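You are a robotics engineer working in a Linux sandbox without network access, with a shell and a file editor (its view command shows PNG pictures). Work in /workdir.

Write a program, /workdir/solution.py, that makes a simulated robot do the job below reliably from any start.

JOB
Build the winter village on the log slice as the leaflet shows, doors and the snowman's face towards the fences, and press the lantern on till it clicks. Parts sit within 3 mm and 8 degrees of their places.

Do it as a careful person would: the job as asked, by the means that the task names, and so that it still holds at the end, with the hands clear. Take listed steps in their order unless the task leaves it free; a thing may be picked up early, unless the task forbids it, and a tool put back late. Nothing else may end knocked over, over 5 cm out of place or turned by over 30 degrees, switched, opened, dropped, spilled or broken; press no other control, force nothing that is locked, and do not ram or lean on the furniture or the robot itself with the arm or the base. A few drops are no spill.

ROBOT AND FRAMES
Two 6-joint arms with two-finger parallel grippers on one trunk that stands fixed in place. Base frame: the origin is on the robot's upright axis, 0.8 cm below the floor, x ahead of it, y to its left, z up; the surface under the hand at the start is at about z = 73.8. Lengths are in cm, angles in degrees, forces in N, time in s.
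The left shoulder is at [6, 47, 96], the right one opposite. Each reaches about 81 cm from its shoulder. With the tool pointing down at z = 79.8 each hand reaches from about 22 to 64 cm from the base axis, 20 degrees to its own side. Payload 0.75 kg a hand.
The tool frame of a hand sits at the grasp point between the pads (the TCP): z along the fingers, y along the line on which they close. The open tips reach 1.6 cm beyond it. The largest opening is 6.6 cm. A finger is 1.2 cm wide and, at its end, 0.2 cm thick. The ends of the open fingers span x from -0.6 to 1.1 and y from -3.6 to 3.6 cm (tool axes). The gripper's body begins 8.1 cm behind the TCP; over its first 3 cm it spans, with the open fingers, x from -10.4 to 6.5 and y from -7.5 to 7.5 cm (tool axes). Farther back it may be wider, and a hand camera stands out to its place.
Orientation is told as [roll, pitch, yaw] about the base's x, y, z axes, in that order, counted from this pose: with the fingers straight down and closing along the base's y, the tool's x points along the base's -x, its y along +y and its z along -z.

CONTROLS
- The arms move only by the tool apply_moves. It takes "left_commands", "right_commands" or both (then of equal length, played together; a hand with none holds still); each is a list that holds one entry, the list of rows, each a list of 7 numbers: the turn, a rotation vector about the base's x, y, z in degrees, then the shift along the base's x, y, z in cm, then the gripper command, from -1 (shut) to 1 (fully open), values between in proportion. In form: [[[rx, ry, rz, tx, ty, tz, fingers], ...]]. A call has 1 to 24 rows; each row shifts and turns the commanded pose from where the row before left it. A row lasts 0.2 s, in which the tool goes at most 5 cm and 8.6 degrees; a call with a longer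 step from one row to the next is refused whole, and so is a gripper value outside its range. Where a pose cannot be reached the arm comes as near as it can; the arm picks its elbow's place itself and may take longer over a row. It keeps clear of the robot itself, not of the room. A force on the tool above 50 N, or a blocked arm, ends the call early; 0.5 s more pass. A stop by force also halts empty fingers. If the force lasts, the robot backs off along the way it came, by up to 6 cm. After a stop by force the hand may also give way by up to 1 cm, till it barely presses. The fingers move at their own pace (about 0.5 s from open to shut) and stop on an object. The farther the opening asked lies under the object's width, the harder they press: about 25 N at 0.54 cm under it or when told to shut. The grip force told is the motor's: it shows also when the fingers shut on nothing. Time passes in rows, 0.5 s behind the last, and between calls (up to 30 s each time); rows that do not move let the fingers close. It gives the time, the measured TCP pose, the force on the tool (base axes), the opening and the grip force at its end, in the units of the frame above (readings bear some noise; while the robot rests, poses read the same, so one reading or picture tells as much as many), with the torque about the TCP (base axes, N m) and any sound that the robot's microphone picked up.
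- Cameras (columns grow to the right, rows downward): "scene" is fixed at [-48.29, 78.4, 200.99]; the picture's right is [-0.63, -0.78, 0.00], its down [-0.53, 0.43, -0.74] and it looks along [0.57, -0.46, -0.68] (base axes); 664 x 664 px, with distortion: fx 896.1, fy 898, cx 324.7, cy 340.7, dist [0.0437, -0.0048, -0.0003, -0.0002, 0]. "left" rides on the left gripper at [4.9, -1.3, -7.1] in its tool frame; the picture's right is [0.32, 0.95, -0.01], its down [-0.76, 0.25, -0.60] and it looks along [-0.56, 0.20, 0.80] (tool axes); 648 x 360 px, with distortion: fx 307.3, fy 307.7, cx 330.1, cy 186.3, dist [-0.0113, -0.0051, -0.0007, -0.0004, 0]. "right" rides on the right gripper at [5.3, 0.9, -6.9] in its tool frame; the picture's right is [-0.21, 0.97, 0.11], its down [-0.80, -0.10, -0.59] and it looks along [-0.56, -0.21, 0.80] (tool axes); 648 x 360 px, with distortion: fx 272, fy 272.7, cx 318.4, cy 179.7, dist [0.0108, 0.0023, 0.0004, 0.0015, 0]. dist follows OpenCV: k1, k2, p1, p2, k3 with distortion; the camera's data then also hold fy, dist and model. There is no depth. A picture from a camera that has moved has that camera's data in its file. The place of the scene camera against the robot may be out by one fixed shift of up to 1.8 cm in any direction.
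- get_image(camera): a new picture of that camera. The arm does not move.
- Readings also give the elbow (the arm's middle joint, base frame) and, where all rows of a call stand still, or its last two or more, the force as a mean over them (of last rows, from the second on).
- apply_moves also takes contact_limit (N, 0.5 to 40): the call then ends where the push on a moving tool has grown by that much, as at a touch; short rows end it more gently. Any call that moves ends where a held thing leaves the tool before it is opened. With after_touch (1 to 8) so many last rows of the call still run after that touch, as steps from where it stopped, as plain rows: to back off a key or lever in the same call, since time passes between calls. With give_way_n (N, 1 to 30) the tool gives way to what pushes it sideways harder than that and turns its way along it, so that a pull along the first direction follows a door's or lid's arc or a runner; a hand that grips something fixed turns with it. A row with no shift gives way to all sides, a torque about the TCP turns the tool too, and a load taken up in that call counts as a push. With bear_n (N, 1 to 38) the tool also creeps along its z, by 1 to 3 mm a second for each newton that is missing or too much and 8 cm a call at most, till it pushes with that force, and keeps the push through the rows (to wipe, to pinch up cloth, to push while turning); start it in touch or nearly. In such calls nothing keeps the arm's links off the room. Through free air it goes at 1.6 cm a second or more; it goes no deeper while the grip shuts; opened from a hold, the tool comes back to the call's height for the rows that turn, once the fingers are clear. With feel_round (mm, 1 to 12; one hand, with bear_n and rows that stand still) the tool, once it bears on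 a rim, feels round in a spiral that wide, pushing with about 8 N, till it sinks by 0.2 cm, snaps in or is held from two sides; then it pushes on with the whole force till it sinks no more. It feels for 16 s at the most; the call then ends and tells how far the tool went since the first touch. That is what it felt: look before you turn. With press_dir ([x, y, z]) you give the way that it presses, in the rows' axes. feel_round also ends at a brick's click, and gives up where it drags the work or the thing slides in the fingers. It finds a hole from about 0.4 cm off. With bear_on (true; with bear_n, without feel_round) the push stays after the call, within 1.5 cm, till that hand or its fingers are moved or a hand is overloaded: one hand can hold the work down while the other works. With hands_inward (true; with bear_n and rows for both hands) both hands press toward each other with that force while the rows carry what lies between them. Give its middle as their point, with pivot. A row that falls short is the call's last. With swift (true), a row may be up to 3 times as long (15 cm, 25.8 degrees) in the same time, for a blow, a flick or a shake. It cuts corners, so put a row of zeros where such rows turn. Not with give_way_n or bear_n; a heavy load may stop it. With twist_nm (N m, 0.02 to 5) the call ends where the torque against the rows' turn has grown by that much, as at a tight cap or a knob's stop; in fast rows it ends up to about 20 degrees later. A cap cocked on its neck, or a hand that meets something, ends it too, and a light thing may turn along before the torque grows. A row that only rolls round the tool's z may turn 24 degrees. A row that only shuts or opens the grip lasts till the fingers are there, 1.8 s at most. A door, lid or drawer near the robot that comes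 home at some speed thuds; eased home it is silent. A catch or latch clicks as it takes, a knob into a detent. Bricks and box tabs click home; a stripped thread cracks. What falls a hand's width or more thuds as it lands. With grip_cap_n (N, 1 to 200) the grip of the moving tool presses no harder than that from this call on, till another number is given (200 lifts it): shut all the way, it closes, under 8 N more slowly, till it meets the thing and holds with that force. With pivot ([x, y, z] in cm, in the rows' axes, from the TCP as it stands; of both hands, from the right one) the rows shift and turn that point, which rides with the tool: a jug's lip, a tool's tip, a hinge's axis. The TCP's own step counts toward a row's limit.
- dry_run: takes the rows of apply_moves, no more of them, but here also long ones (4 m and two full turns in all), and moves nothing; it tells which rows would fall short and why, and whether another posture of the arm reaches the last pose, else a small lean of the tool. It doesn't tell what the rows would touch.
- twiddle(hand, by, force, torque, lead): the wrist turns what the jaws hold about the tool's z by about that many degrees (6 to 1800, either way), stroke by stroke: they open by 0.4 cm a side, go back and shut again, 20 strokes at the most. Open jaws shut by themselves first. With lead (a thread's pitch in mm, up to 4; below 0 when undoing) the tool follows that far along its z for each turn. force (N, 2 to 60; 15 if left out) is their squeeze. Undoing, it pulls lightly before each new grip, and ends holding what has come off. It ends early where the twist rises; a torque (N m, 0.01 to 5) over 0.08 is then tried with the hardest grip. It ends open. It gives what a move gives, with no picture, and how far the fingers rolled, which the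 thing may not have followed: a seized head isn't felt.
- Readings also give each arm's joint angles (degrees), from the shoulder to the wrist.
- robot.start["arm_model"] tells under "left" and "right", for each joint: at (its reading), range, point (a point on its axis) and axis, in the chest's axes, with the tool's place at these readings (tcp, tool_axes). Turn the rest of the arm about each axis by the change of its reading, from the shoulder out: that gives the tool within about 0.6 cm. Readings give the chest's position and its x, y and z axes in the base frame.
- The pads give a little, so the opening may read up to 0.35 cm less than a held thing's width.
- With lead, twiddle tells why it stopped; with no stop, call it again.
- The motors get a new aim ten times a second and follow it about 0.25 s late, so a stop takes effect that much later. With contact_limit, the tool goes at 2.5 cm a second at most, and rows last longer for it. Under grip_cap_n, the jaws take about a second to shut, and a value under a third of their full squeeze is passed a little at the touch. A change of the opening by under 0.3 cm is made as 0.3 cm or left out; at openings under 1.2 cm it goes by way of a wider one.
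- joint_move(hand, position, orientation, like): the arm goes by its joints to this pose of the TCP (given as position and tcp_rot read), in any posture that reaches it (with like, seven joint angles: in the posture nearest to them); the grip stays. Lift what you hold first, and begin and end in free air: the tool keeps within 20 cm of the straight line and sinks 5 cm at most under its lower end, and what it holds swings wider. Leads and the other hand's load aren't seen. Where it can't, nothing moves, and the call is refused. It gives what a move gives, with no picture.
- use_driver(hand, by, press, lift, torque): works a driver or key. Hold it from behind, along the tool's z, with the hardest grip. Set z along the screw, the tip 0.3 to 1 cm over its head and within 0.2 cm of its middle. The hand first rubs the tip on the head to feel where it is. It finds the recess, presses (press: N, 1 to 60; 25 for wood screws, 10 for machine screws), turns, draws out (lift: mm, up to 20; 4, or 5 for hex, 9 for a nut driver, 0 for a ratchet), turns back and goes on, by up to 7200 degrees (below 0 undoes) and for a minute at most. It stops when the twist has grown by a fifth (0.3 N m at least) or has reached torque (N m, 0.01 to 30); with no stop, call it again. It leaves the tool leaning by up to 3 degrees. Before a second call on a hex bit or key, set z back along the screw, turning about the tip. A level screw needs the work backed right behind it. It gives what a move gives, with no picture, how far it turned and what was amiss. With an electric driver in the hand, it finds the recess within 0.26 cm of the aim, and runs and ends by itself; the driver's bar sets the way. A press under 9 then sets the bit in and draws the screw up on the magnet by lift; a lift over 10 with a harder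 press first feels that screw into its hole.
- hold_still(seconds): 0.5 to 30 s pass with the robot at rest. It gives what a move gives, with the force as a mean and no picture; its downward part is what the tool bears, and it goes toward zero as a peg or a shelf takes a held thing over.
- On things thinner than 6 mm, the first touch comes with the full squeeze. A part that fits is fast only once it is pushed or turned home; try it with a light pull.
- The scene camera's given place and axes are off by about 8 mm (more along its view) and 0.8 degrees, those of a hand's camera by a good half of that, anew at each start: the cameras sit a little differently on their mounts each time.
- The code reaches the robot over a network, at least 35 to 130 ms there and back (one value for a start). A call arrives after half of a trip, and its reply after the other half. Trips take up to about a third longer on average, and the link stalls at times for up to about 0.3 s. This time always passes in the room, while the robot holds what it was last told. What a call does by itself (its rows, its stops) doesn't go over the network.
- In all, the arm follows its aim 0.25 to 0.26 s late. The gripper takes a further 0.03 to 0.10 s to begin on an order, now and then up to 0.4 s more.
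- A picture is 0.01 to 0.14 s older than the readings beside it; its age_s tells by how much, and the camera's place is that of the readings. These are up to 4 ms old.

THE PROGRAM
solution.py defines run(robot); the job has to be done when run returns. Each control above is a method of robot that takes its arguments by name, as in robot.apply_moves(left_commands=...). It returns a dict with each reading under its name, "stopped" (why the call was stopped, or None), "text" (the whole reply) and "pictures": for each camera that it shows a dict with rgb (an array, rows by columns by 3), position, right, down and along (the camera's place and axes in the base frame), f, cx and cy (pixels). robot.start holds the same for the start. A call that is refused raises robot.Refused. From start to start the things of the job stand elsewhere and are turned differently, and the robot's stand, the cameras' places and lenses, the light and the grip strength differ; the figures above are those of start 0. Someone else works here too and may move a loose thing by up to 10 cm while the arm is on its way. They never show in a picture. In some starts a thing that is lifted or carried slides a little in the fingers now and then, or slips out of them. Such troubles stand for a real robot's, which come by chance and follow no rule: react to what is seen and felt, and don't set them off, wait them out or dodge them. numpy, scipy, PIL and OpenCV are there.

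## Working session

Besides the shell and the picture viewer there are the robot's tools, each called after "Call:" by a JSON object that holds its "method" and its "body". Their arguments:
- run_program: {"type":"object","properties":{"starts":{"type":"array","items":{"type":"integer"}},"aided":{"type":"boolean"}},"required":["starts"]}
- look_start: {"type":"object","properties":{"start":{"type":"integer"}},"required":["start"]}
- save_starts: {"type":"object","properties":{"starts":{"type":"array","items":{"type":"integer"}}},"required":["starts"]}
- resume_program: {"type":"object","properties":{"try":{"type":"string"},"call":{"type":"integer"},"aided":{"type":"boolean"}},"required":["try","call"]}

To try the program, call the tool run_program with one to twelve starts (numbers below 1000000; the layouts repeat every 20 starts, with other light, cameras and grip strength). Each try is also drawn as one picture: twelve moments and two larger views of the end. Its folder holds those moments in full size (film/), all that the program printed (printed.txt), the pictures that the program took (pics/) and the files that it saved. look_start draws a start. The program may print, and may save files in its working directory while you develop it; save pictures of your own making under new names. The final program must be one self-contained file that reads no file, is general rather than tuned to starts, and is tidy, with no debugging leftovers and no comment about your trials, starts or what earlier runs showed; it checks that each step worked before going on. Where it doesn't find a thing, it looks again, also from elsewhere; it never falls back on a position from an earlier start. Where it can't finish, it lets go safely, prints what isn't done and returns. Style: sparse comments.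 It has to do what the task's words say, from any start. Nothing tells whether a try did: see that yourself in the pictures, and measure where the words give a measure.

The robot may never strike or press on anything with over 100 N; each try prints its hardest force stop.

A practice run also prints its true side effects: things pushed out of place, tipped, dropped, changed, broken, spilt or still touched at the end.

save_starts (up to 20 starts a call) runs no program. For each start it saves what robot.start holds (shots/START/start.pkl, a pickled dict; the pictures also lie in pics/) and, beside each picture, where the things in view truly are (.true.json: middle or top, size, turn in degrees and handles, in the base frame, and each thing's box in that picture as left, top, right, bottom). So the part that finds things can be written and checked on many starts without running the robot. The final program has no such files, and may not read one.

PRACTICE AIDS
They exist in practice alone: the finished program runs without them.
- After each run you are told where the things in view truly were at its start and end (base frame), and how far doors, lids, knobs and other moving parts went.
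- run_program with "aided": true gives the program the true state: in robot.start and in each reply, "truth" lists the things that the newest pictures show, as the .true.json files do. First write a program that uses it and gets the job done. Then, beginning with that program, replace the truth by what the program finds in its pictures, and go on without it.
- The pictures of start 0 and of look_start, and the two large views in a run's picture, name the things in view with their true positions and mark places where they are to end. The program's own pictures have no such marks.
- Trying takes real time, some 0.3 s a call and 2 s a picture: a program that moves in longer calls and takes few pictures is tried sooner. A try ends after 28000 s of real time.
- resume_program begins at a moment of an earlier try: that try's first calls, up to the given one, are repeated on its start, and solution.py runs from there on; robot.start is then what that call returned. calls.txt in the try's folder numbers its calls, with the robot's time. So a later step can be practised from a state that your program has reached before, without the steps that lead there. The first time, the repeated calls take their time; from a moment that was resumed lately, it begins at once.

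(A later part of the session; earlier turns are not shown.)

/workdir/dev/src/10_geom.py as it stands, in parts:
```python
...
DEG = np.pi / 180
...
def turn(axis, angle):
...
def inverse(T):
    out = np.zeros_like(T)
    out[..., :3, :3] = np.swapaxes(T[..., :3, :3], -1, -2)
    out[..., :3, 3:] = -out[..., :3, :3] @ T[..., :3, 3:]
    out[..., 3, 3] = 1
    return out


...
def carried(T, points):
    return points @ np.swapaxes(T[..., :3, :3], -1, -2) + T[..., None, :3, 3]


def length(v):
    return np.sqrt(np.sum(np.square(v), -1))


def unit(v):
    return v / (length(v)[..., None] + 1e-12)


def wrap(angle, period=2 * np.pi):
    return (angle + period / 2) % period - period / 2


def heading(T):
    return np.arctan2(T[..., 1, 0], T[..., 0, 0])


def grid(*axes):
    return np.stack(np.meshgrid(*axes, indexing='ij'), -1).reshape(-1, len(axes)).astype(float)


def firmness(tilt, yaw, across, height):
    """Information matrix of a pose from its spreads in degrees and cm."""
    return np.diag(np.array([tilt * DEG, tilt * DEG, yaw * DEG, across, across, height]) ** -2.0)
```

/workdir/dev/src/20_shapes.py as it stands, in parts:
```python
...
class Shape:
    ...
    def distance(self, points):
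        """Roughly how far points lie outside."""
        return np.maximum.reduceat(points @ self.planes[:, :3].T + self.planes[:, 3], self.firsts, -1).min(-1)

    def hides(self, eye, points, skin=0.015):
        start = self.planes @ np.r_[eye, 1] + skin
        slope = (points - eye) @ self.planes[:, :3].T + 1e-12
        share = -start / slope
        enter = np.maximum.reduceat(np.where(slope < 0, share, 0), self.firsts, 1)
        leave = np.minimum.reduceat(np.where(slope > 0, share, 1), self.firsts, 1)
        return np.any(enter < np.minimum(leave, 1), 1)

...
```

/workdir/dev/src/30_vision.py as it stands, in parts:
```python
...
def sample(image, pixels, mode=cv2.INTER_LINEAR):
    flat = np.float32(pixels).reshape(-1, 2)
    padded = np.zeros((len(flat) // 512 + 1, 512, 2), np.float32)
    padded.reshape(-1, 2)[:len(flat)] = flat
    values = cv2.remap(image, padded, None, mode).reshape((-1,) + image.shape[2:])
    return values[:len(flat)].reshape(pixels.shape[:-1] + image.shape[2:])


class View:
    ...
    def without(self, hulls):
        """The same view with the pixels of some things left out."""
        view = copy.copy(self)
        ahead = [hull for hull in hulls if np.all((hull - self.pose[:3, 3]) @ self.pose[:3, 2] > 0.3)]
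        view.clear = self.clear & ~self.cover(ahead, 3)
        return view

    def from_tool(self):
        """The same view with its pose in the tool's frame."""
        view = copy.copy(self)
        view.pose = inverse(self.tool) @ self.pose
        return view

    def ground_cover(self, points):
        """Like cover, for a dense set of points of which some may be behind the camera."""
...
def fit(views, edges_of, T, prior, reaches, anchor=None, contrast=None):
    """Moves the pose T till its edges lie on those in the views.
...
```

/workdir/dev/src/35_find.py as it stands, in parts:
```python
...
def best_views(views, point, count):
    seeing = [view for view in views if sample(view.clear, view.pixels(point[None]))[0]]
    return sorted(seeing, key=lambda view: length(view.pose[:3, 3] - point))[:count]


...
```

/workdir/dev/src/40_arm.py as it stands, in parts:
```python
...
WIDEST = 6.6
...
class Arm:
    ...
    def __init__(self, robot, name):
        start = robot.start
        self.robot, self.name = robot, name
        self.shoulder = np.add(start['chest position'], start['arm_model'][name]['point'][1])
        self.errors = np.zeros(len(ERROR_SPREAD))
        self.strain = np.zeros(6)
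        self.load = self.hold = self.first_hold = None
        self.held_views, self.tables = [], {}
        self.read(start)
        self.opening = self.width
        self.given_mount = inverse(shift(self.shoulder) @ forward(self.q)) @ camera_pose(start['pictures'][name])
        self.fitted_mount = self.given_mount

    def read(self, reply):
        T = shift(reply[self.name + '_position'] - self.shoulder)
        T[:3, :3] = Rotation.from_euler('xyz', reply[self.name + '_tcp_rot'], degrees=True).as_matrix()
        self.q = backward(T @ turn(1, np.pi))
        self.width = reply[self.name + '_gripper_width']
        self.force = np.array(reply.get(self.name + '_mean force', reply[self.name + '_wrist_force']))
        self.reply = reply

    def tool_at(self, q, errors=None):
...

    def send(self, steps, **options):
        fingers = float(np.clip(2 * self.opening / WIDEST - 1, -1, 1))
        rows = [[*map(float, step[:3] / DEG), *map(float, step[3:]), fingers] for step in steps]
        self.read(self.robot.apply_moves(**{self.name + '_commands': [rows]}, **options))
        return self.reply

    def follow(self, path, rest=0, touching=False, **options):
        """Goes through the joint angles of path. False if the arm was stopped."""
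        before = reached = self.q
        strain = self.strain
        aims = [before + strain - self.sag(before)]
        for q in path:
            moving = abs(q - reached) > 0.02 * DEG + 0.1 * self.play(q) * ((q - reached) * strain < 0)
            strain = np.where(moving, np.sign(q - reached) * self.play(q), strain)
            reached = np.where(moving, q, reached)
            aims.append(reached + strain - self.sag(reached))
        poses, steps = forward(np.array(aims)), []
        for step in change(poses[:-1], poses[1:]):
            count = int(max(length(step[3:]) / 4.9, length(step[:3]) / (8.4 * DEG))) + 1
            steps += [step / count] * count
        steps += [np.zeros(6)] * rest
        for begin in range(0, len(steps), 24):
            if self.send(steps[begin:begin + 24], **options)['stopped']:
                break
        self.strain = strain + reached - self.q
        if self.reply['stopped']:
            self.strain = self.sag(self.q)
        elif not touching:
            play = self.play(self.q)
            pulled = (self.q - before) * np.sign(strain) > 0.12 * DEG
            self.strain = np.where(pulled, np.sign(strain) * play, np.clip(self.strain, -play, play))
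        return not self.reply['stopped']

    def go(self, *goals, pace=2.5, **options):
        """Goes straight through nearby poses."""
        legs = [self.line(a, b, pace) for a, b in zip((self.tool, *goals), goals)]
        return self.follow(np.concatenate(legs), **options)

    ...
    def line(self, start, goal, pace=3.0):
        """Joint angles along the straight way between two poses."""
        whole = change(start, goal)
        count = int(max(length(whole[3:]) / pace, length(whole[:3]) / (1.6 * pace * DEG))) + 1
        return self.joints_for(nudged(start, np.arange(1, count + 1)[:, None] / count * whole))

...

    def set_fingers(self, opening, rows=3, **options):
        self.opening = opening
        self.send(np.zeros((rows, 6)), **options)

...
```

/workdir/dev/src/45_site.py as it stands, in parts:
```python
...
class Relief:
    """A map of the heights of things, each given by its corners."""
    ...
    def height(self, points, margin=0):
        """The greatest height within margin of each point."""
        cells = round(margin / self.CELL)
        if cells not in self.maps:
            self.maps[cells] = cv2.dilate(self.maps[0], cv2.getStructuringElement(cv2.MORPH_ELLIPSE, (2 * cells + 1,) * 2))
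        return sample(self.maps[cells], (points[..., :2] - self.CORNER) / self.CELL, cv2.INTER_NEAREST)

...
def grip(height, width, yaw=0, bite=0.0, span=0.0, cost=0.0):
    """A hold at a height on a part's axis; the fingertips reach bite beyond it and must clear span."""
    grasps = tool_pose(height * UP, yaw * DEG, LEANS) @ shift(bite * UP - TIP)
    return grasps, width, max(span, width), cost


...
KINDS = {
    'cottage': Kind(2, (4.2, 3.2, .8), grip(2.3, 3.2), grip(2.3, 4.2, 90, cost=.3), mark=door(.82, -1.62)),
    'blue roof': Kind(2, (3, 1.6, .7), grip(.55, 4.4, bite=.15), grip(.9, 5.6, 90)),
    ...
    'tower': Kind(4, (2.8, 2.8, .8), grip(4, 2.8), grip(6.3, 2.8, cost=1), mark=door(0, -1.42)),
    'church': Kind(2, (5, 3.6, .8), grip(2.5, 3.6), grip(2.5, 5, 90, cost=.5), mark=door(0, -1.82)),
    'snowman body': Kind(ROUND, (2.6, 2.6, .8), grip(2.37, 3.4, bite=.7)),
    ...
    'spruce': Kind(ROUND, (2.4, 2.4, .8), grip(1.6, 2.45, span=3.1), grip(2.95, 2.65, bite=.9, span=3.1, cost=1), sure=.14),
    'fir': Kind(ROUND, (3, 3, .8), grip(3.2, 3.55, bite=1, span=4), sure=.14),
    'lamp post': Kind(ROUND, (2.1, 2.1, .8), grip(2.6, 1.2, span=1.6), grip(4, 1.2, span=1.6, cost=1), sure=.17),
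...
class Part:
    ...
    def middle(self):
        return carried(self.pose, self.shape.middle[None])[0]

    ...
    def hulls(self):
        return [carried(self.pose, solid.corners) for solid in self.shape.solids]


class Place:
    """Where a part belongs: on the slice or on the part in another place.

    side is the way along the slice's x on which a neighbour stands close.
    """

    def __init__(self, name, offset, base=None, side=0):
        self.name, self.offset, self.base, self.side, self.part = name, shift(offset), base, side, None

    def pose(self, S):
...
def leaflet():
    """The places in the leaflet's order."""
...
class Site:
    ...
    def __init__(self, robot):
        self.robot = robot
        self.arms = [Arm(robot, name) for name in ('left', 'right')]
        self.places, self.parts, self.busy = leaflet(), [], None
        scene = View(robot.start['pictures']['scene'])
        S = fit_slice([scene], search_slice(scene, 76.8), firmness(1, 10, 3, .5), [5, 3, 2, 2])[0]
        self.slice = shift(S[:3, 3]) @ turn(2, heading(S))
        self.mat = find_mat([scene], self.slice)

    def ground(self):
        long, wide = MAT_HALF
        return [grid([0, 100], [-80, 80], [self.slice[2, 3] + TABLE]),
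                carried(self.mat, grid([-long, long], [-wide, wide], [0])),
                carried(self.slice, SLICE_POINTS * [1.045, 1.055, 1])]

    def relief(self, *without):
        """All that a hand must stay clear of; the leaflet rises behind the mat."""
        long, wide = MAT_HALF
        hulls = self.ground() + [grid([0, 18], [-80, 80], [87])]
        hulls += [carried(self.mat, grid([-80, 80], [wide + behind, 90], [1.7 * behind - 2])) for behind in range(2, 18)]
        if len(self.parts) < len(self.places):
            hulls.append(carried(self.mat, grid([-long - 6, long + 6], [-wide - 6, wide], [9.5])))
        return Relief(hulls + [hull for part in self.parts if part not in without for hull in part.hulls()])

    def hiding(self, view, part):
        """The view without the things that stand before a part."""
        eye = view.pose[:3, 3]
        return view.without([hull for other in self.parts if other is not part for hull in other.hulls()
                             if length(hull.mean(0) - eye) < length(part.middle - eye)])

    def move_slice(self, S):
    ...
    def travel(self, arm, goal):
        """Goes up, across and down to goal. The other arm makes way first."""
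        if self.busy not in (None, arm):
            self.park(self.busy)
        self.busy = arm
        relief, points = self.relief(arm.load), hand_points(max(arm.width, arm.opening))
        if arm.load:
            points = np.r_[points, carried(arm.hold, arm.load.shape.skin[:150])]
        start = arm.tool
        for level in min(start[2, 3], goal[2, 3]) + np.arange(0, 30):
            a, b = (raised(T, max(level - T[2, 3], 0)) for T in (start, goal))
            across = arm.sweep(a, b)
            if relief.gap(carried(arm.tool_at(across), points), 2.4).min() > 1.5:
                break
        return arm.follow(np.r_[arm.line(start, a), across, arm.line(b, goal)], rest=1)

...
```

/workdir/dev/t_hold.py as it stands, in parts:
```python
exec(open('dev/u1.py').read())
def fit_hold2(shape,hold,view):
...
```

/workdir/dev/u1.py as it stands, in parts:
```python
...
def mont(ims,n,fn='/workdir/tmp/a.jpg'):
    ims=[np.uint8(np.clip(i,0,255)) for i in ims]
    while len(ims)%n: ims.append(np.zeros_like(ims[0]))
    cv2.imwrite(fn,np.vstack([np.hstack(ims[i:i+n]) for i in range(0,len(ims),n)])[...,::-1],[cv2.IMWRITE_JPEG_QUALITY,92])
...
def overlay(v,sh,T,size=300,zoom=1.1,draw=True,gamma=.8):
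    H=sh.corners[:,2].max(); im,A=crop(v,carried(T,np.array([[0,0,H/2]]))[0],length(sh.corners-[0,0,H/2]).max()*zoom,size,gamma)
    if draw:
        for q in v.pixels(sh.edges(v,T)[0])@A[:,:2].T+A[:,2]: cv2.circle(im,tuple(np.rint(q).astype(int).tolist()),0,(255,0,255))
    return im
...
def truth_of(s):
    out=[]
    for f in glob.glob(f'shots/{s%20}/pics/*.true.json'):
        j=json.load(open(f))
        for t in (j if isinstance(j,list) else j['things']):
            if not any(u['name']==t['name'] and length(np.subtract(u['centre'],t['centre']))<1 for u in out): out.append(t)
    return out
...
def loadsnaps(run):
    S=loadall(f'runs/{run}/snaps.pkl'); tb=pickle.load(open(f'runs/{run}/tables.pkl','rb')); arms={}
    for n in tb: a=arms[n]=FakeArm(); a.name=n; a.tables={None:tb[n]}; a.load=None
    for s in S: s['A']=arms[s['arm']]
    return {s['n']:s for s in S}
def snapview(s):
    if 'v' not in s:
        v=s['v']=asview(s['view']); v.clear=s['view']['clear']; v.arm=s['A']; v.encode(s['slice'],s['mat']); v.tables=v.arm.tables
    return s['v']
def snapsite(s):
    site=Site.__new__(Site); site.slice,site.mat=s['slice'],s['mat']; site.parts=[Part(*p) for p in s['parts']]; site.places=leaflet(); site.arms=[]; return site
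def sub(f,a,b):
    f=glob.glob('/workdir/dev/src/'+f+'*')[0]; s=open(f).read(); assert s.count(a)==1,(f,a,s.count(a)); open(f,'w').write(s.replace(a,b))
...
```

```bash
cd /workdir && cp -r dev/src dev/src_v1 && cat > tmp/ed.py <<'EOF'
exec(open('dev/u1.py').read())
# ---- arm
sub('40','def follow(self, path, rest=0, touching=False, **options):\n        """Goes through the joint angles of path. False if the arm was stopped."""',
 'def follow(self, path, rest=1, trust=1.0):\n        """Goes through the joint angles of path. False if the arm was stopped.\n\n        trust is the share of the miss at the end that the next move makes up for: none in contact.\n        """')
sub('40',"self.send(steps[begin:begin + 24], **options)['stopped']","self.send(steps[begin:begin + 24])['stopped']")
sub('40',"        elif not touching:\n","        else:\n")
sub('40',"            self.strain = np.where(pulled, np.sign(strain) * play, np.clip(self.strain, -play, play))",
 "            self.strain += trust * (np.where(pulled, np.sign(strain) * play, np.clip(self.strain, -play, play)) - self.strain)")
sub('40',"def go(self, *goals, pace=2.5, **options):","def go(self, *goals, pace=1.2, trust=0.5):")
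sub('40',"return self.follow(np.concatenate(legs), **options)","return self.follow(np.concatenate(legs), trust=trust)")
sub('40',"def follow(self, path, rest=1, trust=1.0)","def follow(self, path, trust=1.0)")
sub('40',"steps += [np.zeros(6)] * rest","steps.append(np.zeros(6))")
sub('40',"        self.held_views, self.tables = [], {}\n","        self.tables, self.clicked = {}, False\n")
sub('40',"        self.reply = reply\n","        self.clicked |= any(sound in str(reply.get('heard')) for sound in ('click', 'snap'))\n        self.reply = reply\n")
sub('40',"def send(self, steps, **options):","def send(self, steps):")
sub('40',"[rows]}, **options))","[rows]}))")
sub('40',"def set_fingers(self, opening, rows=3, **options):\n        self.opening = opening\n        self.send(np.zeros((rows, 6)), **options)","def set_fingers(self, opening, rows=3):\n        self.opening = min(opening, WIDEST)\n        self.send(np.zeros((rows, 6)))")
# ---- vision
sub('30','''    def from_tool(self):
        """The same view with its pose in the tool's frame."""
        view = copy.copy(self)
        view.pose = inverse(self.tool) @ self.pose
        return view

''','')
# ---- site
sub('45',"grip(2.3, 3.2), grip(2.3, 4.2, 90, cost=.3), mark","grip(2.3, 3.2), grip(2.3, 4.2, 90, cost=.3), grip(3, 3.2, cost=1.5), grip(3, 4.2, 90, cost=2),\n                    mark")
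sub('45',"grip(2.5, 3.6), grip(2.5, 5, 90, cost=.5), mark","grip(2.5, 3.6), grip(2.5, 5, 90, cost=.5), grip(3.5, 3.6, cost=1.5), grip(3.5, 5, 90, cost=2),\n                   mark")
sub('45',"grip(3.2, 3.55, bite=1, span=4), sure","grip(3.2, 3.55, bite=1, span=4), grip(5.1, 2.75, span=3, cost=4), sure")
sub('45','''        return [carried(self.pose, solid.corners) for solid in self.shape.solids]
''','''        return [carried(self.pose, solid.corners) for solid in self.shape.solids]

    def tiers(self):
        """The part as a stack of slabs, each as wide as all above it."""
        points = carried(self.pose, np.r_[self.shape.corners, self.shape.skin])
        levels = np.linspace(points[:, 2].min(), self.top, 9)
        return [np.minimum(points[points[:, 2] >= low], [np.inf, np.inf, high]) for low, high in zip(levels, levels[1:])]

    def overlaps(self, other):
        points = carried(inverse(other.pose) @ self.pose, self.shape.skin[:200])
        return np.mean(other.shape.distance(points) < 0.15) > 0.4
''')
sub('45','''        if len(self.parts) < len(self.places):
            hulls.append(carried(self.mat, grid([-long - 6, long + 6], [-wide - 6, wide], [9.5])))
        return Relief(hulls + [hull for part in self.parts if part not in without for hull in part.hulls()])
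''','''        if not self.surveyed:
            hulls.append(carried(self.mat, grid([-long - 6, long + 6], [-wide - 6, wide], [9.5])))
        return Relief(hulls + [tier for part in self.parts if part not in without for tier in part.tiers()])
''')
sub('45',"self.places, self.parts, self.busy = leaflet(), [], None","self.places, self.parts, self.busy = leaflet(), [], None\n        self.surveyed, self.post_hole = False, None")
sub('45','''        """The view without the things that stand before a part."""
        eye = view.pose[:3, 3]
        return view.without([hull for other in self.parts if other is not part for hull in other.hulls()
                             if length(hull.mean(0) - eye) < length(part.middle - eye)])
''','''        """The view without the things that stand before a part, and without what is under ground."""
        eye = view.pose[:3, 3]
        view = view.without([hull for other in self.parts if other is not part for hull in other.hulls()
                             if length(hull.mean(0) - eye) < length(part.middle - eye)])
        view.floor = Relief(self.ground()).height(part.middle[None])[0] - 0.15
        return view
''')
sub('45',"arm.line(b, goal)], rest=1)","arm.line(b, goal)])")
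EOF
python3 tmp/ed.py
cat > tmp/t1.py <<'EOF'
exec(open('dev/u1.py').read())
def face_front(site, part, views):
    first, last, aside, colours = part.kind.mark
    points = np.linspace(first, last, 5) + np.array([0, -aside, aside])[:, None, None] * [1, 0, 0]
    turns = turn(2, np.arange(0, 360, 3) * DEG) if part.kind.round else part.kind.turns
    totals, counts = np.full(len(turns), 0.4), np.full(len(turns), 2.0)
    for view in (site.hiding(view, part) for view in views):
        eye = carried(inverse(part.pose), view.pose[None, :3, 3])[0]
        pixels = view.pixels(carried(part.pose @ turns[:, None], points))
        seen = sample(view.clear, pixels).all(1) & (length(pixels[:, 1] - pixels[:, 2]) > 6)
        lifted = carried(turns, points[0]).reshape(-1, 3)
        seen &= ~part.shape.hides(eye, lifted + 0.4 * unit(eye - lifted)).reshape(seen.shape)
        seen &= part.kind.round | (unit(eye @ turns[:, :3, :3] - first)[:, 1:2] < -0.2)
        tone = np.log(sample(view.smooth, pixels) + 15) @ colours
        totals += np.sum(np.clip(tone[:, 0] - tone[:, 1:].max(1), -0.1, 0.7) * seen, 1)
        counts += seen.sum(1)
    scores = totals / counts
    away = wrap(heading(turns) - heading(turns[scores.argmax()]))
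    near = abs(away) < 40 * DEG
    finer = np.average(away, weights=near * np.maximum(scores - scores.max() / 2, 1e-9))
    part.pose = part.pose @ turns[scores.argmax()] @ turn(2, finer)
    lead = scores.max() - scores[~near].max()
    return lead,scores.max()
ims=[]
for run in ('010_start0','010_start2','010_start6'):
    S=loadsnaps(run); last=[s for s in S.values() if s['where'][0]=='pick'][0]; site=snapsite(last); p=[p for p in site.parts if 'head' in p.name][0]
    tr=[t for t in truth_of(int(run[9:])) if 'head' in t['name']][0]; lg=truth_of(int(run[9:]))[0]; want=tr['yaw']-lg['yaw']+heading(site.slice)/DEG
    for tag,V in (('survey',best_views([snapview(s) for s in S.values() if s['n']<last['n'] and 'look_over_mat' in s['where']],p.middle,12)),('near',[snapview(s) for s in S.values() if s['n']<last['n'] and 'search_near' in s['where']][:5])):
        r=face_front(site,p,V); a=heading(p.pose)/DEG
        T=fit([site.hiding(v,p) for v in V],p.shape.edges,p.pose,firmness(.3,4,.3,.1),[3,2,2])[0]
        print(run,tag,np.array(r),'%.1f %.1f'%(wrap(a-want,360),wrap(heading(T)/DEG-want,360)))
    ims+=[overlay(v,p.shape,p.pose,240) for v in V]
mont(ims,5)
EOF
python3 tmp/t1.py
```

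```text
010_start0 survey [0.33 0.35] -0.5 1.6
010_start0 near [0.42 0.46] -1.2 1.6
010_start2 survey [0.52 0.53] -0.7 0.2
010_start2 near [0.54 0.58] 0.1 -0.8
010_start6 survey [0.45 0.49] 0.5 0.8
010_start6 near [0.53 0.57] -1.1 1.1
```

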